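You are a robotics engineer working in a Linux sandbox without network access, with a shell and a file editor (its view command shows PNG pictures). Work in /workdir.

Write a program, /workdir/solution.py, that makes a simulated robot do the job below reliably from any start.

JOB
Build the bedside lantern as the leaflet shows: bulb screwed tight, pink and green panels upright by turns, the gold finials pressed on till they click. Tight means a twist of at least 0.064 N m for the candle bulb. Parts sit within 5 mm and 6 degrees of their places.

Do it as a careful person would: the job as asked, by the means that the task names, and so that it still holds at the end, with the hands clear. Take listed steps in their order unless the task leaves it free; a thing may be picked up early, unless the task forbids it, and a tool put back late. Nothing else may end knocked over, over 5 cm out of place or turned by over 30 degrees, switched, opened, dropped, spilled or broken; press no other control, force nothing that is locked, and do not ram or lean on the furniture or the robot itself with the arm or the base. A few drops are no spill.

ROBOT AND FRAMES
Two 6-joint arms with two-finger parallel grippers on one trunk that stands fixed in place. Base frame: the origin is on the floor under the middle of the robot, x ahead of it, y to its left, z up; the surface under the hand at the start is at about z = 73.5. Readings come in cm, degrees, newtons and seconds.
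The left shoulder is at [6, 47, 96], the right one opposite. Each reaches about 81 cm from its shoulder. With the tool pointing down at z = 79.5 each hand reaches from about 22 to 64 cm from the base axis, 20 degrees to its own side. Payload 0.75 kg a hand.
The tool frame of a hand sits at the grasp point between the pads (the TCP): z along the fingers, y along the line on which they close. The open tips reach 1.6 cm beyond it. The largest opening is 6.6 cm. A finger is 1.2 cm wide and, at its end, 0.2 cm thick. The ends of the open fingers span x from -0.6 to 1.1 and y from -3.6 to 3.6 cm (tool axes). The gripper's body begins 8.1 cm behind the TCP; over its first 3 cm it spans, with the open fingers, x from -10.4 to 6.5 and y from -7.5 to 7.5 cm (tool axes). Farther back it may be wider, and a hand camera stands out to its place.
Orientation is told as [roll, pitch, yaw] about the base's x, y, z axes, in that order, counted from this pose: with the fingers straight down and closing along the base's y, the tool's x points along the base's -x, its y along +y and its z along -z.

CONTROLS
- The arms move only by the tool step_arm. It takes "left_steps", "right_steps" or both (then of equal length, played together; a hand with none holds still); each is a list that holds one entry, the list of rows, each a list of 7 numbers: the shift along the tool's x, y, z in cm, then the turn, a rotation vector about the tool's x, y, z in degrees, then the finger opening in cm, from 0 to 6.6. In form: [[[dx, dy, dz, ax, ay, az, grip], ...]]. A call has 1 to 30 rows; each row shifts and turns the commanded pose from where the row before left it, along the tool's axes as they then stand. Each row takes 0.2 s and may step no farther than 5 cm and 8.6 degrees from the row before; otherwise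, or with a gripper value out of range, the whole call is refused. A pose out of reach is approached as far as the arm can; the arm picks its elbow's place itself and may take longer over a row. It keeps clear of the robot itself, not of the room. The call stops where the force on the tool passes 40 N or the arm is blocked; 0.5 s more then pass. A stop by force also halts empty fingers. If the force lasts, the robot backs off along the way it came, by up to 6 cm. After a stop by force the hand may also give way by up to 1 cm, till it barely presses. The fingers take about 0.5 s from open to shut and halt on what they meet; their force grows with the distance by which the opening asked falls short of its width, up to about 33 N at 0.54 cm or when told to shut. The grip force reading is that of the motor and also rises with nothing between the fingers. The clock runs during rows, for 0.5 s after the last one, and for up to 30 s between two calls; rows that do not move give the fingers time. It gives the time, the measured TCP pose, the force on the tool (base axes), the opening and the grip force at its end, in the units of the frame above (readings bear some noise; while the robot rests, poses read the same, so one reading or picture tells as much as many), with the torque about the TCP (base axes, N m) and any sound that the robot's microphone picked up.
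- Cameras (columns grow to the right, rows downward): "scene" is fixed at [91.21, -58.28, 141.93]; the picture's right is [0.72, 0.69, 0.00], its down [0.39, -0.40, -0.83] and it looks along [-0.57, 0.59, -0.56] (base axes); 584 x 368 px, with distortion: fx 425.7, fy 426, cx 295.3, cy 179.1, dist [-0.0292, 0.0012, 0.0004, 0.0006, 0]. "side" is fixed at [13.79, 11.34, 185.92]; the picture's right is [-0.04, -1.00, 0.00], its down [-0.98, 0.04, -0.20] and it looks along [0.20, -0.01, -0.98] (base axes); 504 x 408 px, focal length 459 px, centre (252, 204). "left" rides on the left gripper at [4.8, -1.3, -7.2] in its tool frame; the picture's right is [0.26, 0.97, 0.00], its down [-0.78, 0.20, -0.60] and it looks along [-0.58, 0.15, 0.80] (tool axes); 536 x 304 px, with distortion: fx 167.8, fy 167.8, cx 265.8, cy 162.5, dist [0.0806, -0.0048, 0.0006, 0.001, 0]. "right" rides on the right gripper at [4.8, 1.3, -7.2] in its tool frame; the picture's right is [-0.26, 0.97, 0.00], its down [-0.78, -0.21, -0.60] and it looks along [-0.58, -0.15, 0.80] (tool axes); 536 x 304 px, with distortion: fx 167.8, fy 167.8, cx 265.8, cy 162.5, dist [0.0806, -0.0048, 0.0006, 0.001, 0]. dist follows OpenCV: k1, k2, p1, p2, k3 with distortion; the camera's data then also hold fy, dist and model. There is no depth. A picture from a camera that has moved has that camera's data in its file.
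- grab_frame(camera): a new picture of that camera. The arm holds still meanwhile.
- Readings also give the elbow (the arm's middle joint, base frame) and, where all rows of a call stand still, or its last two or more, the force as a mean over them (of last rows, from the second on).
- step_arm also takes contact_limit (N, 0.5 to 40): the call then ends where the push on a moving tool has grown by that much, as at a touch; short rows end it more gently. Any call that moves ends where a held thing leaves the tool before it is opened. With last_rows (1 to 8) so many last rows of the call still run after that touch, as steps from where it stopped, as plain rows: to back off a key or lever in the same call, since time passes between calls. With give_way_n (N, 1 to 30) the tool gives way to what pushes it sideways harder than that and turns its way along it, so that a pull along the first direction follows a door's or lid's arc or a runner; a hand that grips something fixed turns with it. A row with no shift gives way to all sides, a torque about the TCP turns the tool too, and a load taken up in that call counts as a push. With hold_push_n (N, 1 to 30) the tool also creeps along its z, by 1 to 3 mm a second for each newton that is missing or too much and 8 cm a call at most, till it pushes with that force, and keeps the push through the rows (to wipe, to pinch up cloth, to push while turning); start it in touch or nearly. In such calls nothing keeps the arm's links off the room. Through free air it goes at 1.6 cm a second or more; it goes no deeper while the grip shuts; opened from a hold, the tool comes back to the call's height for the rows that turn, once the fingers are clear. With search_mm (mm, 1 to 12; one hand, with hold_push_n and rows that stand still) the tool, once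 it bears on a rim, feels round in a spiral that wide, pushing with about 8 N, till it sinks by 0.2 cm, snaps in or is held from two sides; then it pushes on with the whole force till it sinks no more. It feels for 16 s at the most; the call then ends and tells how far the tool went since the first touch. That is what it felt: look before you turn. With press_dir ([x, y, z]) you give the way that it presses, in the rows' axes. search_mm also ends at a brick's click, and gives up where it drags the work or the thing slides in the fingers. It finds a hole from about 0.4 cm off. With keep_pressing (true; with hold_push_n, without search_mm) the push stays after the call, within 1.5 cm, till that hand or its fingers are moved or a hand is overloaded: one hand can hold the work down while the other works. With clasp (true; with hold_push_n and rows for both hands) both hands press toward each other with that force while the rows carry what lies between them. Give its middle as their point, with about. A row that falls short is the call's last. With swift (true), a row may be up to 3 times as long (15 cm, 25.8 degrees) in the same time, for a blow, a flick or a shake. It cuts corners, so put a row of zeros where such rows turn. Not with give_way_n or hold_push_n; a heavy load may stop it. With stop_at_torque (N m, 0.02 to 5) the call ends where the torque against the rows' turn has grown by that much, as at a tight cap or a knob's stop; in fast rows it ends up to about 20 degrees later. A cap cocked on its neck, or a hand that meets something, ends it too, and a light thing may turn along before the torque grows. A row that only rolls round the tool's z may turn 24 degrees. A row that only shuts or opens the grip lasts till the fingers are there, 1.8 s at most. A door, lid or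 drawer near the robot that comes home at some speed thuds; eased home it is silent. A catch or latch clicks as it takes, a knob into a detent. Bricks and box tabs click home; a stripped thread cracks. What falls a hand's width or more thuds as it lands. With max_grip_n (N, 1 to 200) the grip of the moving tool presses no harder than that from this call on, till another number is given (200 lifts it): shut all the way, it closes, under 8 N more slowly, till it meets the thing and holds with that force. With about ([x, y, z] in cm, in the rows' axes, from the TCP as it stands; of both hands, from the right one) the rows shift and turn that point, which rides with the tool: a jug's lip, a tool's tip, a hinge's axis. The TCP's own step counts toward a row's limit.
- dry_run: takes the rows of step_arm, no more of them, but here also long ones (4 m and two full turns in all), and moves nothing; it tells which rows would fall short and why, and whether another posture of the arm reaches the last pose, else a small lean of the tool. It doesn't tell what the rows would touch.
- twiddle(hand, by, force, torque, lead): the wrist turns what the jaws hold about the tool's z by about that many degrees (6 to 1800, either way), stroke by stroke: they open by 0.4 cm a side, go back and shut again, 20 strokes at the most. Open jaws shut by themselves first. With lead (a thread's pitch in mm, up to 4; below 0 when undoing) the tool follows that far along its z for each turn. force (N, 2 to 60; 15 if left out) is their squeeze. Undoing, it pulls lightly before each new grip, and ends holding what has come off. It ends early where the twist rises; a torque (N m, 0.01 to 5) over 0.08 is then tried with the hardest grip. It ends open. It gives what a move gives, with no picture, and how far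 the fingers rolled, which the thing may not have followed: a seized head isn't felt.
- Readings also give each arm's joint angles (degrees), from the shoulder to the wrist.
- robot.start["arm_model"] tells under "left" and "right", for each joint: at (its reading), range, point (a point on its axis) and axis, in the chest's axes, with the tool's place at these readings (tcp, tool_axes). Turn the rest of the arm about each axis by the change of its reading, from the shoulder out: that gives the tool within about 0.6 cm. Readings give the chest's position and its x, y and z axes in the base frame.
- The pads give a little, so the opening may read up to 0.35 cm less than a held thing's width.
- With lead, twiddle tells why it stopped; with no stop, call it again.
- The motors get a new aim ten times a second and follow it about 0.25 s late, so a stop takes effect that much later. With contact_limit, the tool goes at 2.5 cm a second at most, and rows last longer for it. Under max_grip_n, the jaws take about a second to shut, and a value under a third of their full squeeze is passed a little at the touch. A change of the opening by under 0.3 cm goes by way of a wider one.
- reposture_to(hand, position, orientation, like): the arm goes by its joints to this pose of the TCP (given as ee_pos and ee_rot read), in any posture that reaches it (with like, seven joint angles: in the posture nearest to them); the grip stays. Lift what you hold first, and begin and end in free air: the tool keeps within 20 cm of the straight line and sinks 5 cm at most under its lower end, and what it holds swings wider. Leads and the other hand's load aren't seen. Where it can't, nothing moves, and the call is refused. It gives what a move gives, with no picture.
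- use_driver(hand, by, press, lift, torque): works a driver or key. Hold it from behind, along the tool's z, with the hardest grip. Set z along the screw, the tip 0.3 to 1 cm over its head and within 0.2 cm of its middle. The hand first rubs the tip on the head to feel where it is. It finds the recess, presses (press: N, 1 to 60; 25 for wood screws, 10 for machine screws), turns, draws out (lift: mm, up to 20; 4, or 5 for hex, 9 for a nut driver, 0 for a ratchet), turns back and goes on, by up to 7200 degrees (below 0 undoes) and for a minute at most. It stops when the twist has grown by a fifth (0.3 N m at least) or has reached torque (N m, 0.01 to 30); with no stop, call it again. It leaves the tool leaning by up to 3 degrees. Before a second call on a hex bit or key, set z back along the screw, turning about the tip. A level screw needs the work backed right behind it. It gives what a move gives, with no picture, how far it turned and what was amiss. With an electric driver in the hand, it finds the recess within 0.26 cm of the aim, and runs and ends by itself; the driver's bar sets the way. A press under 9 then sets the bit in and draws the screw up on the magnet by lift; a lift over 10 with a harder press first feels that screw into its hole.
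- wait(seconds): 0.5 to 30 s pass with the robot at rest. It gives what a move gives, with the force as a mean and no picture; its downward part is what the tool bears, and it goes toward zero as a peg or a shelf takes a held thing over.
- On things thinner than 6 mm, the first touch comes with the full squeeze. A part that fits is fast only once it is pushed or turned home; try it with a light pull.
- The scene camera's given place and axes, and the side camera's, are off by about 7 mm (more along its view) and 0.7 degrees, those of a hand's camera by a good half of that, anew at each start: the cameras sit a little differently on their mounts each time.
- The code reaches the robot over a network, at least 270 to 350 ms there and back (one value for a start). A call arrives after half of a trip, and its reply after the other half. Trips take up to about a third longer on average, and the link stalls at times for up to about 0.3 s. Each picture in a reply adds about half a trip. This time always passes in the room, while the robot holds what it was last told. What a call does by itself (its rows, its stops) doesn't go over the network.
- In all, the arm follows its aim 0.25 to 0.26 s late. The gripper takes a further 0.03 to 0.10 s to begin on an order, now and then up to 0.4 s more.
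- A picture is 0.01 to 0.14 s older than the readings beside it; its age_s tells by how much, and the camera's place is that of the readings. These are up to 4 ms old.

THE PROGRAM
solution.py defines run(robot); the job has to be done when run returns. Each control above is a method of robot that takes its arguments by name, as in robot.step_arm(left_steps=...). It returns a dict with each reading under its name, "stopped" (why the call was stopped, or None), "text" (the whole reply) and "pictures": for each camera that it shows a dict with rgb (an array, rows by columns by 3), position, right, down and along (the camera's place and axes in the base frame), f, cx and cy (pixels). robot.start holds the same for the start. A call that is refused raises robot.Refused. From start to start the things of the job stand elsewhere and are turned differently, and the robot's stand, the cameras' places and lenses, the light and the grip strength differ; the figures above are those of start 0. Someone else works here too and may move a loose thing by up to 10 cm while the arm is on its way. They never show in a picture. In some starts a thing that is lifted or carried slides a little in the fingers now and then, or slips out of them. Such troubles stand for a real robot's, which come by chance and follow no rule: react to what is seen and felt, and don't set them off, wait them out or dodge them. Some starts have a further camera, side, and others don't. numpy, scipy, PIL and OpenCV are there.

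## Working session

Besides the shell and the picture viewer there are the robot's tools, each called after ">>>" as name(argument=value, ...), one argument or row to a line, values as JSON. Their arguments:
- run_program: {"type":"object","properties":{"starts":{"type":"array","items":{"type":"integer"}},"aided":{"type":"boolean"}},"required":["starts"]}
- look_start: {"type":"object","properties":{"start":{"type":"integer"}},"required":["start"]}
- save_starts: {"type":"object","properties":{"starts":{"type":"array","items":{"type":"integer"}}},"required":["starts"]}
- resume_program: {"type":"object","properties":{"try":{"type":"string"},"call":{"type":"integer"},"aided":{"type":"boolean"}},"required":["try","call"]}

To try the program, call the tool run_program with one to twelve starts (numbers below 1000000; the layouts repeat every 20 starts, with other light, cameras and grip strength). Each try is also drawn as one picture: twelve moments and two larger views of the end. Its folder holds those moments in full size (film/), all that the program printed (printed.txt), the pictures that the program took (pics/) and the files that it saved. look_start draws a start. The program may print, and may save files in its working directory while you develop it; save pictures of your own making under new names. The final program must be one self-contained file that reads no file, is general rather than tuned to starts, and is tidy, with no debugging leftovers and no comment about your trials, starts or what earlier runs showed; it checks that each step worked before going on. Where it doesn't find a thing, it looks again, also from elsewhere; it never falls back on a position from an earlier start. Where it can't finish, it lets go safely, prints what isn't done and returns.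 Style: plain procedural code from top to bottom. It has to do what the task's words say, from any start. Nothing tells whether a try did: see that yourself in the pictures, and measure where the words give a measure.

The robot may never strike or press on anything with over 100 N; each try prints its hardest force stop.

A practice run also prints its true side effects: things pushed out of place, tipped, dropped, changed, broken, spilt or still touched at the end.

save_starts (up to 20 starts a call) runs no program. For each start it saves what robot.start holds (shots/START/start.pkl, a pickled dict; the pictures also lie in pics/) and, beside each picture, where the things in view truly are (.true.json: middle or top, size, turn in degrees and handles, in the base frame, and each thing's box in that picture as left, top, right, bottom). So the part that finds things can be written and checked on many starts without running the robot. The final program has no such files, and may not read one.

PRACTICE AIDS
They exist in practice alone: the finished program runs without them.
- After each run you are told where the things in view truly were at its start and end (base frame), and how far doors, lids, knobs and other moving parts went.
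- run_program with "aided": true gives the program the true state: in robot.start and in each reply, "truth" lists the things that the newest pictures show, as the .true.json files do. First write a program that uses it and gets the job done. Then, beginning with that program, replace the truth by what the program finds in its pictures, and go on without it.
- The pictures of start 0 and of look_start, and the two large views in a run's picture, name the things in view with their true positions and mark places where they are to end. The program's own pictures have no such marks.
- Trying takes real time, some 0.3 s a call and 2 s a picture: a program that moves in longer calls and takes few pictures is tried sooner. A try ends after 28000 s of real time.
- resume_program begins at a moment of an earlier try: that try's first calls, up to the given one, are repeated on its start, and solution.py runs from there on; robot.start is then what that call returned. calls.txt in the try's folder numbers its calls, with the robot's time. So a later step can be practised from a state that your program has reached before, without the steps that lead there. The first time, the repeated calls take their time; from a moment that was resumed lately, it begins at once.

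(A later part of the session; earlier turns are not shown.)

```bash
cd /workdir && cat src/p1.py src/p2.py
```

```text
"""Builds the bedside lantern: bulb, posts, pink panels, green panels, crown, finials.

Lengths are in cm and poses are 4 x 4 matrices in the robot's base frame.  One Kalman filter
holds the poses of all things and the errors of the arms and cameras; every picture corrects it
by matching the outlines of solid models to the colour edges that it shows.
"""
import itertools
import re

import cv2
import numpy as np
from scipy.spatial import ConvexHull, KDTree
from scipy.spatial.transform import Rotation

# ---------------------------------------------------------------- poses

X, Y, Z = np.eye(3)
DEG = np.pi / 180


def shift(x=0.0, y=0.0, z=0.0):
    pose = np.eye(4)
    pose[:3, 3] = x, y, z
    return pose


def turn(vector):
    """Pose that turns by a rotation vector given in radians."""
    pose = np.eye(4)
    pose[:3, :3] = cv2.Rodrigues(np.asarray(vector, float))[0]
    return pose


def spin(degrees):
    return turn(Z * degrees * DEG)


def pitch(degrees):
    return turn(Y * degrees * DEG)


def inverse(pose):
    return np.linalg.inv(pose)


def apply(pose, points):
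    return np.asarray(points, float) @ pose[:3, :3].T + pose[:3, 3]


def rotation_of(pose):
    return Rotation.from_matrix(pose[:3, :3]).as_rotvec()


def heading(vector):
    return np.arctan2(vector[1], vector[0]) / DEG


def length(vectors):
    return np.linalg.norm(vectors, axis=-1)


def unit(vectors):
    return vectors / (length(vectors)[..., None] + 1e-12)


# ---------------------------------------------------------------- arms

SIDES = ("left", "right")
OTHER = {"left": "right", "right": "left"}
SIGN = {"left": -1, "right": 1}
SHOULDER = {"left": np.array([6.0, 47, 96]), "right": np.array([6.0, -47, 96])}
LINKS = np.array([[0, 0, 0], [5.955, 0, 30], [0, 0, 30], [0, 0, 0], [0, 0, 0], [0, 0, 20]])
LINK_MASS = np.array([0, 0.8, 0.7, 0, 0, 0.9])
DOWN = np.diag([-1.0, 1, -1, 1])


def chain(side, angles):
    """Tool pose at these joint angles, each joint's twist, and the weight that turns each joint."""
    pose, axes, points = shift(*SHOULDER[side]), [], []
    for angle, axis, link in zip(angles, [Z * SIGN[side], Y, Y, Z * SIGN[side], Y, Z * SIGN[side]], LINKS):
        axes.append(pose[:3, :3] @ axis)
        points.append(pose[:3, 3])
        pose = pose @ turn(axis * angle) @ shift(*link)
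    axes, points = np.array(axes), np.array(points)
    middles = (points + np.vstack([points[1:], pose[:3, 3]])) / 2
    levers = np.array([LINK_MASS[k:] @ (middles[k:] - points[k]) for k in range(6)])
    load = (np.cross(levers, -Z) * axes).sum(1) / 100
    return pose, np.hstack([np.cross(points, axes), axes]).T, load


def joints_for(side, pose):
    """Joint angles that put the tool at this pose, elbow up."""
    upper, fore, bend = length(LINKS[1]), LINKS[2, 2], np.arctan2(LINKS[1, 0], LINKS[1, 2])
    wrist = apply(pose, -LINKS[5]) - SHOULDER[side]
    reach = length(wrist)
    rise = np.arccos(np.clip((upper ** 2 + reach ** 2 - fore ** 2) / (2 * upper * reach), -1, 1))
    elbow = np.arccos(np.clip((reach ** 2 - upper ** 2 - fore ** 2) / (2 * upper * fore), -1, 1)) + bend
    waist, lift = heading(wrist) * DEG, np.arccos(wrist[2] / reach) - rise - bend
    rest = (turn(Z * waist) @ turn(Y * (lift + elbow))).T @ pose
    roll, twist = np.arctan2(rest[1, 2], rest[0, 2]), np.arctan2(rest[2, 1], -rest[2, 0])
    sign = SIGN[side]
    return np.array([sign * waist, lift, elbow, sign * roll, np.arccos(np.clip(rest[2, 2], -1, 1)), sign * twist])


def read_pose(reply, side):
    pose = shift(*reply[side + "_ee_pos"])
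    pose[:3, :3] = Rotation.from_euler("xyz", reply[side + "_ee_rot"], degrees=True).as_matrix()
    return pose @ DOWN


# ---------------------------------------------------------------- shapes

COLOURS = {"red": (115, 25, 22), "teal": (85, 100, 93), "wood": (175, 135, 80), "cream": (195, 170, 110),
           "gold": (115, 85, 20), "white": (140, 135, 127), "pink": (150, 110, 108), "green": (120, 125, 75),
           "steel": (80, 88, 82), "maroon": (45, 13, 12), "black": (12, 12, 11), "other": (110, 105, 95)}
COLOUR_INDEX = {name: k for k, name in enumerate(COLOURS)}
CHROMA = np.array([[1, -1, 0], [0, 1, -1], [0.12, 0.12, 0.12]], np.float32)
PALETTE = np.array(list(COLOURS.values()), np.float32) @ CHROMA.T

PANELS = ("pink", "green")
MAT_TOP, TABLE_TOP = 74.4, 74.15
MAT_HALF = np.array([15.1, 42.6])
RING = 8.0
CORNERS = [spin(60 * k) @ shift(RING) for k in range(6)]
SLOTS = [spin(60 * k + 30) @ shift(RING * np.cos(30 * DEG)) @ spin(90) for k in range(6)]


def solid(colour, points, traced=True):
    """A convex piece: its faces, and samples of its edges with the normals of the two faces at each."""
    hull = ConvexHull(points)
    samples = []
    for face, (corners, neighbours) in enumerate(zip(hull.simplices, hull.neighbors)):
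        for k, other in enumerate(neighbours):
            normals = hull.equations[[face, other], :3]
            if face < other and normals[0] @ normals[1] < 0.99999:
                start, end = points[np.delete(corners, k)]
                count = int(length(end - start) / 0.6) + 1
                step = (end - start) / count
                along = start + (np.arange(count)[:, None] + 0.5) * step
                samples.append(np.hstack([along, np.tile([*step, *normals.ravel()], (count, 1))]))
    return {"colour": COLOUR_INDEX[colour], "faces": np.unique(hull.equations.round(6), axis=0),
            "edges": np.vstack(samples) if traced else np.zeros((0, 12)), "points": points,
            "cloud": np.vstack([points, np.vstack(samples)[:, :3]])}


def lathe(colour, profile, at=np.eye(4), sides=20, traced=True):
    angles = np.arange(sides) * 2 * np.pi / sides
    points = [[radius * np.cos(a), radius * np.sin(a), z] for radius, z in profile for a in angles]
    return solid(colour, apply(at, points), traced)


def block(colour, half_x, half_y, low, high, at=np.eye(4), traced=True):
    corners = list(itertools.product((-half_x, half_x), (-half_y, half_y), (low, high)))
    return solid(colour, apply(at, corners), traced)


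def finger(sign):
    """A finger, with its pad in the plane y = 0."""
    tip = np.array([[0.682, 0.06, 1.835], [-0.262, 0.002, 1.667], [1.441, 1.781, -2], [-1.591, 0.373, -2],
                    [1.441, 0.373, -2], [-0.8, 1.781, -2]])
    root = np.array([[x, y, z] for x in (-1.8, 1.7) for y, z in ((0.5, -2), (1.8, -2), (2.7, -3), (3.4, -6), (0.5, -6))])
    return [solid("black", tip * [1, sign, 1]), solid("black", root * [1, sign, 1], False)]


def panel(colour):
    return [block("red", 2.93, 0.21, 0, 13.5),
            *[block(colour, 2.5, 0.005, 1.2, 12.9, shift(0, y)) for y in (-0.21, 0.21)]]


def shape(solids):
    points = np.vstack([piece["points"] for piece in solids])
    cloud = np.vstack([piece["cloud"] for piece in solids])
    cloud = cloud[np.unique((cloud / 0.5).round(), axis=0, return_index=True)[1]]
    return {"solids": solids, "edges": np.vstack([piece["edges"] for piece in solids]),
            "piece": np.concatenate([np.full(len(piece["edges"]), k) for k, piece in enumerate(solids)]),
            "points": points, "cloud": cloud, "low": points.min(0), "high": points.max(0)}


SHAPES = {kind: shape(solids) for kind, solids in {
    "mat": [block("teal", *MAT_HALF, -0.01, 0), block("cream", *(MAT_HALF + 1), -0.3, -0.01, traced=False),
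            block("wood", *(MAT_HALF + [3, 15]), -2, -0.3, traced=False)],
    "base": [lathe("red", [(10.33, 0), (10.33, 1.86), (10.17, 2)], sides=6),
             lathe("white", [(1.34, 2), (1.34, 5.4)]), lathe("white", [(1.61, 2), (1.61, 3.3)]),
             *[lathe("red", [(0.92, 2), (0.92, 3.97)], corner) for corner in CORNERS],
             *[block("red", 3.1, 0.8, 2, 3.4, slot) for slot in SLOTS]],
    "crown": [*[piece for colour, low, high in (("maroon", 0, -0.01), ("red", 1, 0)) for piece in (
                  *[lathe(colour, [(1.1, 1.05 * low), (1.1, 1.06 + high)], corner) for corner in CORNERS],
                  *[block(colour, 3.3, 0.59, 0.96 * low, 0.97 + high, slot) for slot in SLOTS],
                  *[block(colour, 7.2, 0.29, 0.17 + 0.64 * low, 0.82 + high, spin(60 * k)) for k in range(3)])],
              lathe("maroon", [(1.21, 0), (1.21, 1.05)]), lathe("maroon", [(0.87, 1), (0.87, 2.9)]),
              lathe("red", [(0.87, 2.9), (1.2, 3.17), (0.61, 3.85)])],
    "post": [lathe("red", [(0.42, 0), (0.42, 2)]), lathe("red", [(0.7, 1.96), (0.7, 13.76)]),
             lathe("red", [(0.32, 13.5), (0.32, 15.63), (0.08, 16.06)]),
             lathe("gold", [(0.73, 2.7), (0.73, 3.05)]), lathe("gold", [(0.73, 12.65), (0.73, 13.03)])],
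    "cup": [lathe("wood", [(1.06, 0), (1.06, 1.6)])],
    "pink": panel("pink"),
    "green": panel("green"),
    "stand": [block("wood", 2.47, 0.86, 0, 1.32)],
    "finial": [lathe("gold", [(0.84, 0), (0.84, 1.15)]),
               lathe("gold", [(0.78, 1.15), (0.92, 1.42), (0.74, 1.85), (0.44, 2.13), (0.1, 2.38)])],
    "bulb": [lathe("steel", [(0.62, 0), (0.62, 2.2)]),
             lathe("white", [(0.97, 2.2), (1.77, 4.2), (1.77, 5.8), (0.81, 8.2), (0.1, 8.85)])],
    "ring": [lathe("wood", [(1.45, 0), (1.45, 1.4)])],
    "hand": [block("black", 2.6, 7.5, -12, -8.1), block("black", 3.2, 3.2, -24, -12),
             block("black", 2.2, 2.8, -11, -7, shift(4.4)), block("black", 4.2, 2.6, -16, -9, shift(-6.3))],
    "forearm": [block("black", 3, 3, -30, 2)],
    "finger-": finger(-1),
    "finger+": finger(1),
}.items()}
```

```bash
cd /workdir && cat src/p3.py src/p4.py
```

```text
# ---------------------------------------------------------------- what is known

STATE_SIZE = 6 * 56
PLAY = np.array([0.06, 0.06, 0.06, 0.1, 0.1, 0.1])     # degrees of error that come and go in each joint
FADE = 10                                              # degrees of travel over which they change
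known = {}      # the filter: "mean" and "cov" of the corrections to all poses
things = {}     # name -> kind, parent, pose in the parent, and place in the filter
arms = {}       # side -> joint readings, commanded pose, opening and what the hand holds


def declare(name, spread, kind=None, parent=None, pose=np.eye(4), pivot=None):
    """Enters a thing into the filter, or enters it anew.

    The spread tells how unsure its pose is, along and about the parent's axes: 3 x cm, 3 x degrees."""
    taken = {thing["slot"].start for other, thing in things.items() if other != name}
    first = min(set(range(0, STATE_SIZE, 6)) - taken)
    slot, pivot = slice(first, first + 6), pose[:3, 3] if pivot is None else pivot
    things[name] = {"kind": kind, "parent": parent, "pivot": pivot, "pose": shift(*-pivot) @ pose, "slot": slot}
    known["mean"][slot] = known["cov"][slot] = known["cov"][:, slot] = 0
    loosen(name, spread)


def loosen(name, spread):
    slot = things[name]["slot"]
    known["cov"][slot, slot] += np.diag(spread) ** 2


def joint_errors(side, load):
    offset, flex, play = (known["mean"][things[f"{side} {what}"]["slot"]] for what in ("offset", "flex", "play"))
    return (offset + flex * load + play) * DEG


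def locate(name):
    """True pose of a thing or hand, and how its twist follows from the filter's state."""
    if name is None:
        return np.eye(4), np.zeros((6, STATE_SIZE))
    if name in SIDES:
        angles = arms[name]["angles"]
        load = chain(name, angles)[2]
        pose, twists, _ = chain(name, angles + joint_errors(name, load))
        jacobian = np.zeros((6, STATE_SIZE))
        for what, gain in (("offset", 1), ("flex", load), ("play", 1)):
            jacobian[:, things[f"{name} {what}"]["slot"]] = twists * gain * DEG
        return pose, jacobian
    thing = things[name]
    pose, jacobian = locate(thing["parent"])
    change = known["mean"][thing["slot"]]
    pose = pose @ shift(*thing["pivot"] + change[:3])
    axes = pose[:3, :3]
    jacobian[:, thing["slot"]] = np.block([[axes, np.cross(pose[:3, 3], axes.T).T * DEG], [0 * axes, axes * DEG]])
    return pose @ turn(change[3:] * DEG) @ thing["pose"], jacobian


def pose_of(name):
    return locate(name)[0]


def present(name):
    """Whether it is known where a thing is."""
    return name is None or name in SIDES or (name in things and present(things[name]["parent"]))


def bodies():
    return [name for name, thing in things.items() if thing["kind"] and present(name)]


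def family(name):
    """A thing and all that rests on it."""
    return [name] + [member for other in things if things[other]["parent"] == name for member in family(other)]


def carrier(name):
    """The hand that a thing rides on, if any."""
    parent = things[name]["parent"]
    return parent if parent in SIDES or parent is None else carrier(parent)


# ---------------------------------------------------------------- pictures

def camera_pose(picture):
    pose = shift(*picture["position"])
    pose[:3, :3] = np.transpose([picture["right"], picture["down"], picture["along"]])
    return pose


def project(picture, eye, points):
    """Pixels of these points, and which of them lie in the picture."""
    local = apply(inverse(eye), points)
    depth = np.maximum(local[..., 2], 1e-3)
    x, y = np.clip(local[..., 0] / depth, -2.2, 2.2), np.clip(local[..., 1] / depth, -2.2, 2.2)
    k1, k2, p1, p2, _ = picture["dist"] if picture.get("dist") is not None else np.zeros(5)
    r2 = x * x + y * y
    gain = 1 + k1 * r2 + k2 * r2 * r2
    u = picture["f"] * (x * gain + 2 * p1 * x * y + p2 * (r2 + 2 * x * x)) + picture["cx"]
    v = picture.get("fy", picture["f"]) * (y * gain + p1 * (r2 + 2 * y * y) + 2 * p2 * x * y) + picture["cy"]
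    height, width = picture["rgb"].shape[:2]
    inside = (local[..., 2] > 1) & (u > 2) & (u < width - 3) & (v > 2) & (v < height - 3)
    return np.stack([u, v], -1).astype(np.float32), inside


def sample(image, pixels):
    return cv2.remap(image, pixels[..., 0], pixels[..., 1], cv2.INTER_CUBIC, borderMode=cv2.BORDER_REPLICATE)


def ramp(value, low, high):
    return np.clip((value - low) / (high - low), 0, 1)


def likeness(chroma, colour):
    """How surely each pixel has this colour."""
    warm, yellow, light = np.moveaxis(chroma, -1, 0)
    total = light / CHROMA[2, 0] + 30
    warm, yellow = warm / total, yellow / total
    if colour == "teal":
        return ramp(warm, -0.005, -0.025) * ramp(yellow, 0.1, 0.07)
    if colour == "red":
        return ramp(warm - 1.2 * yellow, 0.015, 0.05)
    if colour == "pink":
        return ramp(warm - 1.2 * yellow, 0.015, 0.05) * ramp(warm, 0.26, 0.18)
    if colour == "green":
        return ramp(yellow, 0.06, 0.09) * ramp(warm, 0.035, 0.015)
    if colour == "white":
        return ramp(abs(warm), 0.04, 0.02) * ramp(yellow, 0.07, 0.045) * ramp(total, 300, 420)
    if colour == "wood":
        return ramp(yellow, 0.08, 0.11) * ramp(warm, 0.05, 0.08) * ramp(warm, 0.25, 0.2)
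    return ramp(yellow - 0.5 * warm, 0.09, 0.14) * ramp(warm, -0.02, 0.02)


def cast(origin, targets, poses):
    """For rays from origin through targets: where each first meets a body (1 at the target), and its colour."""
    nearest = np.full(len(targets), np.inf)
    colour = np.full(len(targets), COLOUR_INDEX["other"])
    for name, pose in poses.items():
        model = SHAPES[things[name]["kind"]]
        start = apply(inverse(pose), origin)
        rays = (targets - origin) @ pose[:3, :3] + 1e-12
        ends = (model["low"] - start) / rays, (model["high"] - start) / rays
        close = np.flatnonzero(np.minimum(*ends).max(1) <= np.maximum(*ends).min(1))
        for piece in model["solids"] if len(close) else ():
            slope = rays[close] @ piece["faces"][:, :3].T + 1e-12
            reach = -(piece["faces"] @ [*start, 1]) / slope
            enter, leave = np.where(slope < 0, reach, -np.inf).max(1), np.where(slope > 0, reach, np.inf).min(1)
            hit = (enter < leave) & (enter > 0) & (enter < nearest[close])
            nearest[close[hit]], colour[close[hit]] = enter[hit], piece["colour"]
    return nearest, colour


def outlines(picture, eye, names):
    """Samples of the outlines that the named bodies should show, with the colour step across each."""
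    poses = {name: pose_of(name) for name in bodies()}
    origin, columns = eye[:3, 3], []
    for k, name in enumerate(names):
        model, pose = SHAPES[things[name]["kind"]], poses[name]
        point, step, first, second = np.split(model["edges"], 4, axis=1)
        ray = point - apply(inverse(pose), origin)
        rim = (ray * first).sum(1) * (ray * second).sum(1) < 0
        rim[rim] = project(picture, eye, apply(pose, point[rim]))[1]
        across = np.cross(step[rim], unit(ray[rim]))
        normal = unit(across * np.sign((across * (first + second)[rim]).sum(1))[:, None])
        colour = np.array([piece["colour"] for piece in model["solids"]])[model["piece"][rim]]
        columns.append((np.full(rim.sum(), k), point[rim], normal, length(across), colour,
                        apply(pose, point[rim]), normal @ pose[:3, :3].T))
    owner, point, normal, span, colour, world, outward = (np.concatenate(column) for column in zip(*columns))
    pixel = 0.01 / (length(project(picture, eye, world + 0.01 * outward)[0] - project(picture, eye, world)[0]) + 1e-6)
    probes = world + np.array([-0.8, 0.8, -2.4, 2.4])[:, None, None] * outward * pixel[:, None]
    depth, seen = (result.reshape(4, -1) for result in cast(origin, probes.reshape(-1, 3), poses))
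    behind = (depth - 1) * length(world - origin)
    step = PALETTE[seen[0]] - PALETTE[seen[1]]
    paper = np.array([COLOUR_INDEX.get(things[name]["kind"], -1) for name in names])[owner]
    own = ((seen[0] == colour) & (behind[0] > -1.5)) | ((seen[0] == paper) & (behind[0] > -5))
    keep = own & (behind[1] > -0.6) & (length(step) > 22)
    weight = np.minimum(span / pixel, 4) / 4 * np.where((seen[0] == seen[2]) & (seen[1] == seen[3]), 1, 0.25)
    edges = {"owner": owner, "point": point, "normal": normal, "pixel": pixel, "weight": weight,
             "step": step / (length(step)[:, None] ** 2 + 1e-6), "inner": seen[0], "outer": seen[1]}
    return {key: value[keep] for key, value in edges.items()}


def place_edges(edges, names, camera):
    """The samples as they now lie, and how a change of the state would shift each across its outline."""
    eye, eye_jacobian = locate(camera)
    poses, jacobians = (np.array(column) for column in zip(*map(locate, names)))
    poses = poses[edges["owner"]]
    world = np.einsum("nij,nj->ni", poses[:, :3, :3], edges["point"]) + poses[:, :3, 3]
    outward = np.einsum("nij,nj->ni", poses[:, :3, :3], edges["normal"])
    levers = np.hstack([outward, np.cross(world, outward)]) / edges["pixel"][:, None]
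    rows = np.zeros((len(world), STATE_SIZE))
    for k, jacobian in enumerate(jacobians):
        rows[edges["owner"] == k] = levers[edges["owner"] == k] @ (jacobian - eye_jacobian)
    return eye, world, outward * edges["pixel"][:, None], rows


def seek_edges(picture, eye, world, outward, edges, radius):
    """How many pixels outward of each sample its colour step lies, and whether there is one."""
    offsets = np.linspace(-1, 1, 33) * radius[:, None]
    half = np.maximum(0.8, radius / 12)[:, None]
    inner, outer = (sample(picture["chroma"], project(picture, eye, world[:, None] + at[..., None] * outward[:, None])[0])
                    for at in (offsets - half, offsets + half))
    response = np.einsum("nsc,nc->ns", inner - outer, edges["step"])
    peaks = np.zeros_like(response)
    peaks[:, 1:-1] = response[:, 1:-1] * (response[:, 1:-1] >= np.maximum(response[:, :-2], response[:, 2:]))
    peaks /= 0.25 + np.maximum(inner[..., 2], outer[..., 2]) / 48
    best = np.argmax(np.minimum(peaks, 0.3 + 0.2 * peaks) * np.exp(-0.7 * np.linspace(-1, 1, 33) ** 2), 1)
    offset, peak = offsets[np.arange(len(world)), best], peaks[np.arange(len(world)), best]
    inside = sample(picture["chroma"], project(picture, eye, (world + (offset[:, None] - 3) * outward)[None])[0])[0]
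    return offset, (peak > 0.1) & ((edges["inner"] != COLOUR_INDEX["teal"]) | (likeness(inside, "teal") > 0.3))


def correct(picture, camera, names):
    """Corrects the filter by a picture, seeking the outlines widely at first and then ever more narrowly."""
    prior, cov = known["mean"].copy(), known["cov"]
    drift = np.inf
    for scale in (2.5, 1.6, 1.0, 0.6, 0.35, 0.2, 0, 0, 0):
        if drift > 1.5:
            edges, drift = outlines(picture, pose_of(camera), names), 0
        if len(edges["owner"]) == 0:
            return {}
        eye, world, outward, rows = place_edges(edges, names, camera)
        used = np.flatnonzero(abs(rows).sum(0) * np.diag(cov) > 0)
        rows, gain = rows[:, used], cov[:, used]
        radius = np.clip(scale * np.sqrt(abs((rows @ gain[used]) * rows).sum(1)), 2.5, 36)
        offset, found = seek_edges(picture, eye, world, outward, edges, radius)
        target, miss = offset + rows @ (known["mean"] - prior)[used], offset
        for softness in (0.6, 0.35, 0.25):
            weight = found * edges["weight"] / ((softness * radius) ** 2 + miss ** 2) / 2
            information = rows.T @ (rows * weight[:, None])
            mix = gain @ np.linalg.inv(np.eye(len(used)) + information @ gain[used])
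            change = mix @ (rows.T @ (weight * target))
            miss = target - rows @ change[used]
        known["mean"] = prior + change
        moved = np.percentile(abs(miss - offset), 99)
        drift += moved
        if radius.max() == 2.5 and moved < 0.25:
            break
    cov = cov - mix @ information @ gain.T
    known["cov"] = (cov + cov.T) / 2
    good = edges["weight"] * found * (abs(miss) < 1.2)
    due, met = (np.bincount(edges["owner"], amount, len(names)) for amount in (edges["weight"], good))
    return {name: (due[k], met[k] / due[k]) for k, name in enumerate(names) if due[k] > 0}


def prepare(picture, camera):
    """Adds the colour differences to a picture."""
    rgb = cv2.GaussianBlur(picture["rgb"].astype(np.float32), (0, 0), 0.5)
    return {**picture, "camera": camera, "chroma": rgb @ CHROMA.T}


def take_readings(reply):
    for side in SIDES:
        arm = arms[side]
        arm["read"] = read_pose(reply, side)
        arm["opening"] = reply[side + "_opening"]
        arm["force"] = np.array(reply[side + "_contact_force"])
        set_angles(side, joints_for(side, arm["read"]))
        for sign, mark in ((-1, "-"), (1, "+")):
            things[f"{side} finger{mark}"]["pivot"] = Y * sign * arm["opening"] / 2


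def set_angles(side, angles):
    """Takes new joint readings; the play that was measured in the joints fades as they move."""
    arm, slot = arms[side], things[side + " play"]["slot"]
    kept = np.exp(-abs(angles - arm.get("angles", angles)).max() / (FADE * DEG))
    arm["angles"] = angles
    known["mean"][slot] *= kept
    known["cov"][slot] *= kept
    known["cov"][:, slot] *= kept
    loosen(side + " play", PLAY * np.sqrt(1 - kept ** 2))


def set_up(start):
    things.clear()
    known.update(mean=np.zeros(STATE_SIZE), cov=np.zeros((STATE_SIZE, STATE_SIZE)), snapped=False, busy="right",
                 done=set(), faint=[])
    for side in SIDES:
        mount = inverse(read_pose(start, side)) @ camera_pose(start["pictures"][side])
        arms[side] = {"mount": mount, "held": None, "grip": 6.6, "way": np.ones(6), "aim": None, "watching": False}
        declare(side + " offset", [0.6, 0.6, 0.8, 2, 2, 3])
        declare(side + " flex", [0, 0.2, 0.2, 0.5, 0.5, 0])
        declare(side + " play", PLAY)
        declare(side + " camera", [0.35, 0.35, 0.6, 0.4, 0.4, 0.4], parent=side, pose=mount)
        for mark in "-+":
            declare(f"{side} finger{mark}", [0, 0.02, 0, 0, 0, 0], "finger" + mark, side)
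    take_readings(start)


# ---------------------------------------------------------------- finding things

CELL = 0.4
GRID = np.stack(np.meshgrid(np.arange(6, 84, CELL), np.arange(-80, 80, CELL), indexing="ij"), -1)


def ring_of(radius, z, count=8, phase=0):
    angles = phase * DEG + np.arange(count) * 2 * np.pi / count
    return np.stack([radius * np.cos(angles), radius * np.sin(angles), np.full(count, z)], 1)


def frame_of(margin):
    half_x, half_y = MAT_HALF + margin
    return np.array([[sign * half_x, y, 0] for sign in (-1, 1) for y in np.linspace(-40, 40, 14)]
                    + [[x, sign * half_y, 0] for sign in (-1, 1) for x in np.linspace(-13, 13, 9)])


def paper_probes(colour):
    face = np.array([[x, 0, z] for x in (-1.8, 0, 1.8) for z in (3, 6, 9, 12)])
    rim = np.array([[x, 0, z] for x in (-2.7, 2.7) for z in (3, 6, 9, 12)] + [[x, 0, 13.2] for x in (-2, 0, 2)])
    return [(colour, 1, face), ("red", 0.5, rim), ("red", -0.5, rim * [1.45, 1, 1])]


# For each kind: a colour, whether it is due (+) or not (-), and the points where that holds.
PROBES = {
    "mat": [("teal", 0.5, frame_of(-0.6)), ("teal", 0.5, frame_of(-2)),
            ("teal", -0.5, frame_of(0.6)), ("teal", -0.5, frame_of(2))],
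    "base": [("red", 0.5, ring_of(9.6, 2, 6)), ("red", 0.5, ring_of(4.5, 2, 6)), ("red", -0.5, ring_of(10, 2, 6, 30)),
             ("white", 0.5, ring_of(1, 5))],
    "crown": [("red", 0.5, ring_of(8.5, 1, 6)), ("red", 0.5, ring_of(6.9, 1, 6, 30)),
              ("red", -0.5, ring_of(4.4, 1, 6, 30)), ("red", -0.5, ring_of(8.6, 1, 6, 30))],
    "pink": paper_probes("pink"),
    "green": paper_probes("green"),
    "post": [("red", 1, np.array([[0, 0, z] for z in (4, 6, 8, 10, 12)])),
             ("red", -0.7, np.vstack([ring_of(1.6, z) for z in (4, 8, 12)]))],
    "bulb": [("white", 1, np.vstack([ring_of(0.7, z, 4) for z in (4.5, 6, 7.5)])),
             ("white", -1, np.vstack([ring_of(3.2, z) for z in (4.5, 6)]))],
    "ring": [("wood", 1, ring_of(1.1, 1.5)), ("wood", -0.6, ring_of(0.2, 1.5, 3)), ("wood", -0.4, ring_of(2.2, 1.5))],
    "finial": [("gold", 1, np.vstack([ring_of(0.4, z, 4) for z in (0.5, 1.5)])), ("gold", -1, ring_of(1.9, 1))],
}


def turned(first, last, step, pose=np.eye(4)):
    return [spin(angle) @ pose for angle in np.arange(first, last, step)]


def lying(middle, radius, slope=0):
    return turned(0, 360, 15, shift(z=radius) @ pitch(90 + slope) @ shift(z=-middle))


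# For each kind, the ways in which it may rest on the table.
UPRIGHT = [np.eye(4)]
RESTS = {"base": [turned(0, 60, 4)], "crown": [turned(0, 60, 4)], "ring": [UPRIGHT],
         "pink": [turned(0, 180, 10)], "green": [turned(0, 180, 10)], "bulb": [UPRIGHT, lying(4.2, 1.77, -15)],
         "post": [UPRIGHT, lying(8, 0.73)], "finial": [UPRIGHT, lying(1.1, 0.85)]}


def recall(picture):
    """Sets the arm that took a picture as it then stood, and notes where its camera was."""
    side, picture["eye"] = picture["camera"], camera_pose(picture)
    if side in SIDES:
        set_angles(side, joints_for(side, picture["eye"] @ inverse(arms[side]["mount"])))
        picture["eye"] = pose_of(side + " camera")


def unexplained(picture):
    """Mask of the pixels that show neither a known body nor the black robot."""
    recall(picture)
    mask = (picture["chroma"][..., 2] > 8).astype(np.float32)
    for name in bodies():
        for piece in SHAPES[things[name]["kind"]]["solids"] if name != "mat" else ():
            pixels, inside = project(picture, picture["eye"], apply(pose_of(name), piece["points"]))
            if inside.any():
                cv2.fillConvexPoly(mask, cv2.convexHull(pixels.round().astype(np.int32)), 0)
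    return cv2.erode(mask, np.ones((3, 3)))


def score_map(kind, pictures, rests):
    """For each cell of the table: how well the colours agree with this kind there, and in which of these poses."""
    masks = [unexplained(picture) for picture in pictures]
    colours = {colour for colour, _, _ in PROBES[kind]}
    maps = [{colour: np.dstack([likeness(picture["chroma"], colour) * mask, mask]) for colour in colours}
            for picture, mask in zip(pictures, masks)]
    layers, scores = {}, []
    for rest in rests:
        score = np.zeros(GRID.shape[:2], np.float32)
        for colour, weight, points in PROBES[kind]:
            for x, y, z in apply(rest, points):
                level = round(2 * z) / 2
                if (colour, level) not in layers:
                    plane = np.dstack([GRID, np.full(GRID.shape[:2], MAT_TOP + level)])
                    total = np.array([0.1, 0.6], np.float32)
                    for picture, images in zip(pictures, maps):
                        pixels, inside = project(picture, picture["eye"], plane)
                        total = total + np.clip(sample(images[colour], pixels), 0, 1) * inside[..., None]
                    layers[colour, level] = total[..., 0] / total[..., 1]
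                score += weight / len(points) * np.roll(layers[colour, level], (-round(x / CELL), -round(y / CELL)), (0, 1))
        scores.append(score)
    return np.max(scores, 0), np.argmax(scores, 0)


def proposals(kind, pictures, rests):
    """Scores and poses of things of this kind that the pictures may show, the likeliest first."""
    score, choice = score_map(kind, pictures, rests)
    if "mat" in things:
        on_mat = (GRID - pose_of("mat")[:2, 3]) @ pose_of("mat")[:2, :2]
        score *= ramp(((abs(on_mat) - MAT_HALF) / [12, 24]).max(2), 1, 0) ** 0.5
    while score.max() > 0.2:
        cell = np.unravel_index(np.argmax(score), score.shape)
        yield score[cell], shift(*GRID[cell], MAT_TOP) @ rests[choice[cell]]
        score[length(GRID - GRID[cell]) < max(2.0, SHAPES[kind]["high"][0])] = 0


def learn_from(picture, names=None):
    side = picture["camera"]
    recall(picture)
    names = [name for name in names or bodies() if "finger" not in name or carrier(name) == side]
    return correct(picture, side + " camera", names)


def snapshot():
    return known["mean"].copy(), known["cov"].copy(), dict(things)


def go_back(saved):
    known["mean"], known["cov"] = saved[0].copy(), saved[1].copy()
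    things.clear()
    things.update(saved[2])


def agreement(names, pictures):
    """How much outline of these things the pictures should show, and the share of it that they do."""
    saved = snapshot()
    matches = [match for picture in pictures for match in learn_from(picture, names).values()]
    go_back(saved)
    due = sum(amount for amount, _ in matches)
    return due, sum(amount * share for amount, share in matches) / (due + 5)


def paper_of(name, pictures):
    """The colour that a panel's paper shows in these pictures."""
    points = apply(pose_of(name), [[x, 0, z] for x in np.linspace(-2, 2, 5) for z in np.linspace(2, 12, 11)])
    votes = dict.fromkeys(PANELS, 0)
    for picture in pictures:
        recall(picture)
        origin = picture["eye"][:3, 3]
        pixels, inside = project(picture, picture["eye"], points[None])
        hidden = cast(origin, points, {other: pose_of(other) for other in bodies() if other != name})[0] < 1
        facing = ramp(abs(unit(points - origin) @ pose_of(name)[:3, 1]), 0.06, 0.3)
        for colour in PANELS:
            votes[colour] += (likeness(sample(picture["chroma"], pixels), colour) * inside * ~hidden * facing).sum()
    note("paper", name, votes["pink"], votes["green"])
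    return max(votes, key=votes.get) if max(votes.values()) > 2 + 1.5 * min(votes.values()) else None


def fit(name, parent, pose, pictures):
    """Enters a thing near this pose and fits it to the pictures.  Gives the share of its outline that they show."""
    kind = name.split()[0]
    on_mat = (abs(apply(inverse(pose_of("mat")), pose[:3, 3])[:2]) < MAT_HALF).all()
    spread = [0.05, 0.05, 0.1, 1, 1, 1] if parent else [0.4, 0.4, 0.02 if on_mat else 0.3, 0, 0, 6]
    declare(name, spread, kind, parent, pose, apply(pose, Z * SHAPES[kind]["high"][2] / 2 * (parent is None)))
    for picture in pictures:
        learn_from(picture, family(name))
    return agreement(family(name), pictures)[1] * (kind not in PANELS or paper_of(name, pictures) == kind)


def overlaps(name):
    """Whether a thing on the table takes the room of another."""
    def points_of(other):
        return apply(pose_of(other), SHAPES[things[other]["kind"]]["cloud"])
    others = [points_of(other) for other in bodies() if other.split()[0] in RESTS and other not in family(name)]
    return bool(others) and np.mean(KDTree(np.vstack(others)).query(points_of(name))[0] < 0.6) > 0.3


def find(names, pictures, seats):
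    """Enters things of one kind under these names, where the pictures show some that aren't yet known."""
    kind, fits = names[0].split()[0], []
    groups = [((None, pose) for rests in [rests] for _, pose in proposals(kind, pictures, rests)) for rests in RESTS[kind]]
    for group in groups + [seats]:
        wanted = len(names) - sum(share > 0.7 and kind != "finial" for share, _, _ in fits)
        for parent, pose in itertools.islice(group, 2 * wanted + 4):
            if wanted <= 0:
                break
            for each in turned(0, 360, 60 if len(family(names[0])) > 1 else 360):
                saved = snapshot()
                fits.append((fit(names[0], parent, pose @ each, pictures), parent, pose @ each))
                note("find", names[0], fits[-1][0], pose_of(names[0])[:3, 3], pose[2, 2])
                go_back(saved)
                wanted -= fits[-1][0] > 0.7
    for share, parent, pose in sorted(fits, key=lambda entry: -entry[0]):
        saved, name = snapshot(), next((name for name in names if name not in things), None)
        if name and share > 0.4 and (fit(name, parent, pose, pictures) < 0.55 or (parent is None and overlaps(name))):
            go_back(saved)
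```

```bash
cd /workdir && cat src/p5.py
```

```text
# ---------------------------------------------------------------- moving

REACH = 59.7                                               # from the shoulder to the wrist
LIMITS = np.array([[-170, -95, 20, -100, 12, -165], [170, 67, 170, 100, 120, 165]]) * DEG
SAG = np.array([0, 1.55, 1.2, 5.3, 3.3, 0])                # degrees that each joint yields to the arm's weight
FRICTION = np.array([0.12, 0.21, 0.46, 0.1, 0.16, 0.12])   # degrees by which each joint trails its aim
DRAG = np.array([0, 0.82, 0, 0, 0, 0])                     # and how that grows with the weight
STIFFNESS = np.array([43, 265, 227, 10, 37, 10]) * 100.0   # N cm per radian


class Trouble(Exception):
    """A step didn't work."""


def listen(reply):
    """Notes whether a finial has snapped on, or has popped off again."""
    for sound in re.findall("snap|click|pop", " ".join(re.findall("heard:.*", reply.get("text", "")))):
        known["snapped"] = sound != "pop"
    return reply


def call(robot, control, **arguments):
    try:
        take_readings(reply := listen(getattr(robot, control)(**arguments)))
    except robot.Refused as refusal:
        raise Trouble(f"a move was refused: {refusal}") from refusal
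    return reply


def wanted_readings(side, pose):
    angles = joints_for(side, pose)
    return angles - joint_errors(side, chain(side, angles)[2])


def stretch(side, pose):
    return length(apply(pose, -LINKS[5]) - SHOULDER[side])


def reachable(side, pose):
    angles = joints_for(side, pose)
    return stretch(side, pose) <= REACH + 0.01 and (angles > LIMITS[0]).all() and (angles < LIMITS[1]).all()


def leaned(side, pose, pivot):
    """This pose, leaned toward the shoulder about a pivot just as far as is needed to reach it."""
    axis = unit(np.cross(Z, SHOULDER[side] - pivot))
    for _ in range(20):
        excess = stretch(side, pose) - REACH
        if excess < 0.005:
            break
        pose = shift(*pivot) @ turn(axis * excess / length(apply(pose, -LINKS[5]) - pivot)) @ shift(*-pivot) @ pose
    return pose


def command_for(side, readings):
    """The pose to command so that the soft joints, moving on as they last did, come to these readings."""
    load = chain(side, readings)[2]
    angles = readings + (arms[side]["way"] * (FRICTION + DRAG * abs(load)) - SAG * load) * DEG
    angles[2] = max(angles[2], LIMITS[0, 2])
    return chain(side, angles)[0]


def resume_control(robot, side):
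    """Sets the commanded pose anew, to where the arm now stands."""
    arm = arms[side]
    for _ in range(4):
        arm["command"], arm["aim"] = command_for(side, arm["angles"]), None
        position, angles = arm["command"][:3, 3], np.insert(joints_for(side, arm["command"]) / DEG, 2, 0)
        orientation = Rotation.from_matrix((arm["command"] @ DOWN)[:3, :3]).as_euler("xyz", degrees=True)
        try:
            call(robot, "reposture_to", hand=side, position=position.tolist(), orientation=orientation.tolist(),
                 like=angles.tolist())
            return
        except Trouble:
            call(robot, "step_arm", **{side + "_steps": [rows_to(side, shift(z=2) @ arm["command"])]})


def rows_to(side, command):
    arm, rows = arms[side], []
    change = inverse(arm["command"]) @ command
    rotation = rotation_of(change)
    count = int(max(length(change[:3, 3]) / 4.9, length(rotation) / (8.4 * DEG))) + 1
    for k in range(count):
        step = apply(turn(-rotation * k / count), change[:3, 3] / count)
        rows.append([*step.tolist(), *(rotation / count / DEG).tolist(), float(arm["grip"])])
    arm["command"] = command
    return rows


def eased(side, waypoints, pace):
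    """Joint readings, one set per row, along these waypoints: at most pace cm a row, slower at both ends."""
    waypoints = np.array(waypoints)
    poses = [chain(side, angles)[0] for angles in waypoints]
    costs = [max(length(b[:3, 3] - a[:3, 3]), length(rotation_of(inverse(a) @ b)) / DEG / 2.2,
                 abs(after - before).max() / DEG / 3.5, 1e-6) / pace
             for a, b, before, after in zip(poses, poses[1:], waypoints, waypoints[1:])]
    marks = np.concatenate([[0], np.cumsum(costs)])
    count = int(marks[-1] + 2 * min(1, marks[-1]) ** 0.5) + 1
    speeds = np.minimum(np.minimum(np.arange(count) + 1, np.arange(count, 0, -1) - 0.4) / 3, 1)
    times = np.cumsum(speeds) / speeds.sum() * marks[-1]
    return np.transpose([np.interp(times, marks, column) for column in waypoints.T])


def rows_along(side, path, pace):
    """Rows that take the hand through a list of true poses."""
    arm, rows = arms[side], []
    here = arm["angles"] if arm["aim"] is None else arm["aim"]
    for readings in eased(side, [here] + [wanted_readings(side, pose) for pose in path], pace):
        arm["way"] = np.where(abs(readings - here) > 0.01 * DEG, np.sign(readings - here), arm["way"])
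        rows += rows_to(side, command_for(side, readings))
        here = readings
    arm["aim"] = here
    return rows


def play(robot, side, rows, **options):
    known["busy"] = side
    for first in range(0, len(rows), 30):
        reply = call(robot, "step_arm", **{side + "_steps": [rows[first:first + 30]]}, **options)
        if reply["stopped"] or "out of reach" in reply["text"]:
            resume_control(robot, side)
            raise Trouble(f"the {side} arm was stopped: {reply['stopped'] or 'out of reach'}")


def follow(robot, side, path, pace=3.2, onward=False):
    """Takes the hand through a list of poses: from where it is, or onward from where it was last aimed."""
    if not onward:
        arms[side]["aim"] = None
    play(robot, side, rows_along(side, path, pace))


def push_rows(side, force, point):
    """Rows that add this much to the hand's downward push on a point, without pushing it sideways."""
    angles = joints_for(side, arms[side]["command"])
    torques = chain(side, angles)[1].T @ [0, 0, -force, *np.cross(point, -force * Z)]
    return rows_to(side, chain(side, angles + torques / STIFFNESS)[0])


def set_grip(robot, side, opening, **options):
    arms[side]["grip"] = opening
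    play(robot, side, [[0, 0, 0, 0, 0, 0, float(opening)]], **options)


def look(robot, side, free=True):
    """Takes a picture and corrects the filter by it.  After a free move, also learns how the arm's aim drifts."""
    arm = arms[side]
    picture = prepare(listen(robot.grab_frame(camera=side))["pictures"][side], side)
    loosen(side + " offset", [0.02] * 6)
    picture["match"] = learn_from(picture)
    if free and arm["aim"] is not None:
        gain = 0.2 / max(1, length((arm["read"] - chain(side, arm["aim"])[0])[:3, 3]) / 0.5)
        arm["command"] = chain(side, joints_for(side, arm["command"]) + gain * (arm["angles"] - arm["aim"]))[0]
    arm["aim"] = None
    return picture


# ---------------------------------------------------------------- keeping clear

SAFE_HEIGHT = MAT_TOP + 21.5
LEAFLET = np.array([[18 + 0.6 * z, y, z] for y in np.arange(-40, 41, 2.0) for z in np.arange(0, 26, 2.0)])


def obstacles(*ignored):
    """Points on everything that stands in the room."""
    clouds = [apply(pose_of(name), SHAPES[things[name]["kind"]]["cloud"]) for name in bodies()
              if name != "mat" and name not in ignored and not carrier(name)]
    return np.vstack([*clouds, apply(pose_of("mat"), LEAFLET)])


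def outfit(opening, load=None):
    """The shapes that move with a hand, each with its pose in the tool frame; load is one more such pair."""
    parts = [("hand", np.eye(4)), ("finger-", shift(0, -opening / 2)), ("finger+", shift(0, opening / 2))]
    return parts + [load] if load else parts


def load_of(side):
    name = arms[side]["held"]
    return name and (things[name]["kind"], inverse(pose_of(side)) @ pose_of(name))


def lowest(pose, parts):
    return min(apply(pose @ at, SHAPES[kind]["points"])[:, 2].min() for kind, at in parts)


def clearance(side, pose, parts, cloud):
    """How far the forearm and what moves with the hand keep from these points, up to 2 cm."""
    angles = joints_for(side, pose)
    forearm = shift(*apply(pose, -LINKS[5])) @ turn(Z * SIGN[side] * angles[0]) @ turn(Y * (angles[1] + angles[2]))
    least = 2.0
    for kind, at in [("forearm", forearm)] + [(kind, pose @ at) for kind, at in parts]:
        model, local = SHAPES[kind], apply(inverse(at), cloud)
        local = local[((local > model["low"] - least) & (local < model["high"] + least)).all(1)]
        for piece in model["solids"] if len(local) else ():
            least = min(least, (local @ piece["faces"][:, :3].T + piece["faces"][:, 3]).max(1).min())
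    return least


def rising(side, pose, parts, depth):
    """Poses from this one up to the safe height; where the reach ends, they lean about a point below."""
    path, pivot = [pose], (pose @ parts[-1][1])[:3, 3] - Z * depth
    while lowest(path[-1], parts) < SAFE_HEIGHT and len(path) < 30:
        rise = 1.5 * len(path)
        path.append(leaned(side, shift(z=rise) @ pose, pivot + Z * rise))
    return path


def way_up(side, pose, parts, cloud):
    """The roomiest path from this pose to the safe height, and what its narrows cost."""
    best = np.inf, rising(side, pose, parts, 0)
    for aside, depth in itertools.product((0, 2.5, -2.5) if parts[-1][0] in PANELS else (0,), (0, 300)):
        path = [pose @ shift(0, aside * k / 2) for k in range(2) if aside]
        path += rising(side, pose @ shift(0, aside), parts, depth)
        cost = 0.1 * abs(aside)
        for step in path:
            room = clearance(side, step, parts, cloud) if reachable(side, step) else -9
            cost += 0.3 * max(0, 1.3 - room) ** 2 + 20 * max(0, 0.15 - room)
            if cost >= best[0]:
                break
        else:
            best = cost, path
        if best[0] < 0.25:
            break
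    return best


def joint_line(side, start, end):
    first, last = np.clip([joints_for(side, start), joints_for(side, end)], *LIMITS)
    return [chain(side, angles)[0] for angles in np.linspace(first, last, int(abs(last - first).max() / (4 * DEG)) + 2)]


def crossing(side, start, goal, parts):
    """A path between two poses at the safe height that keeps above it."""
    floor = min(SAFE_HEIGHT, lowest(start, parts), lowest(goal, parts)) - 0.7
    for rise in (0, 2, 5, 10, 15):
        ends = [leaned(side, shift(z=rise) @ pose, pose[:3, 3] - 300 * Z) for pose in (start, goal)]
        line = joint_line(side, *ends)
        if min(lowest(pose, parts) for pose in line) > floor:
            break
    return line + [goal]


def rise(robot, side, pace=2.4):
    """Takes the hand, and what it holds, up to the safe height."""
    parts = outfit(arms[side]["opening"], load_of(side))
    path = way_up(side, pose_of(side), parts, obstacles())[1]
    if len(path) > 1:
        follow(robot, side, path[1:], pace)


def cross(robot, side, goal, opening=None):
    """Takes the hand to a pose at or above the safe height, and opens it on the way."""
    parts = outfit(arms[side]["opening"], load_of(side))
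    if lowest(pose_of(side), parts) < SAFE_HEIGHT - 1:
        rise(robot, side)
    arms[side].update(grip=arms[side]["grip"] if opening is None else opening, watching=False)
    follow(robot, side, crossing(side, pose_of(side), goal, parts))


def hand_over(side, point, tilt=0, twist=0):
    """Tool pose at a point, facing away from the shoulder (or twisted from that) and tilted outward."""
    return shift(*point) @ spin(heading(point - SHOULDER[side]) + twist) @ pitch(-tilt) @ DOWN


def park(robot, side):
    pose = hand_over(side, np.array([30.0, -44 * SIGN[side], 112]))
    if length(pose_of(side)[:3, 3] - pose[:3, 3]) > 4:
        cross(robot, side, pose)


def make_room(robot, side, spot):
    """Parks a hand, unless it is watching well away from this spot."""
    if not arms[side]["watching"] or length((pose_of(side)[:3, 3] - spot)[:2]) < 24:
        park(robot, side)


def watch(robot, side):
    """Brings a hand to where its camera sees the base from the side."""
    way = (pose_of("base")[:3, 3] - SHOULDER[side]) * [1, 1, 0]
    pose = hand_over(side, SHOULDER[side] + way - 29 * unit(way) + 7 * Z, 38)
    if length(way) > 50 and reachable(side, pose) and length(pose_of(side)[:3, 3] - pose[:3, 3]) > 4:
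        cross(robot, side, pose, 6.6)
        arms[side]["watching"] = True


def view_of(side, point, distance, twist=0):
    """Tool pose from which the hand's camera sees a point well clear of the fingers."""
    pose = hand_over(side, point, -10, twist - 0.8 * heading(point - SHOULDER[side]))
    pose = leaned(side, pose @ shift(-4.8 + 0.2 * distance, 0, 7.2 - distance), point)
    return rising(side, pose, outfit(6.6, load_of(side)), 300)[-1]
```

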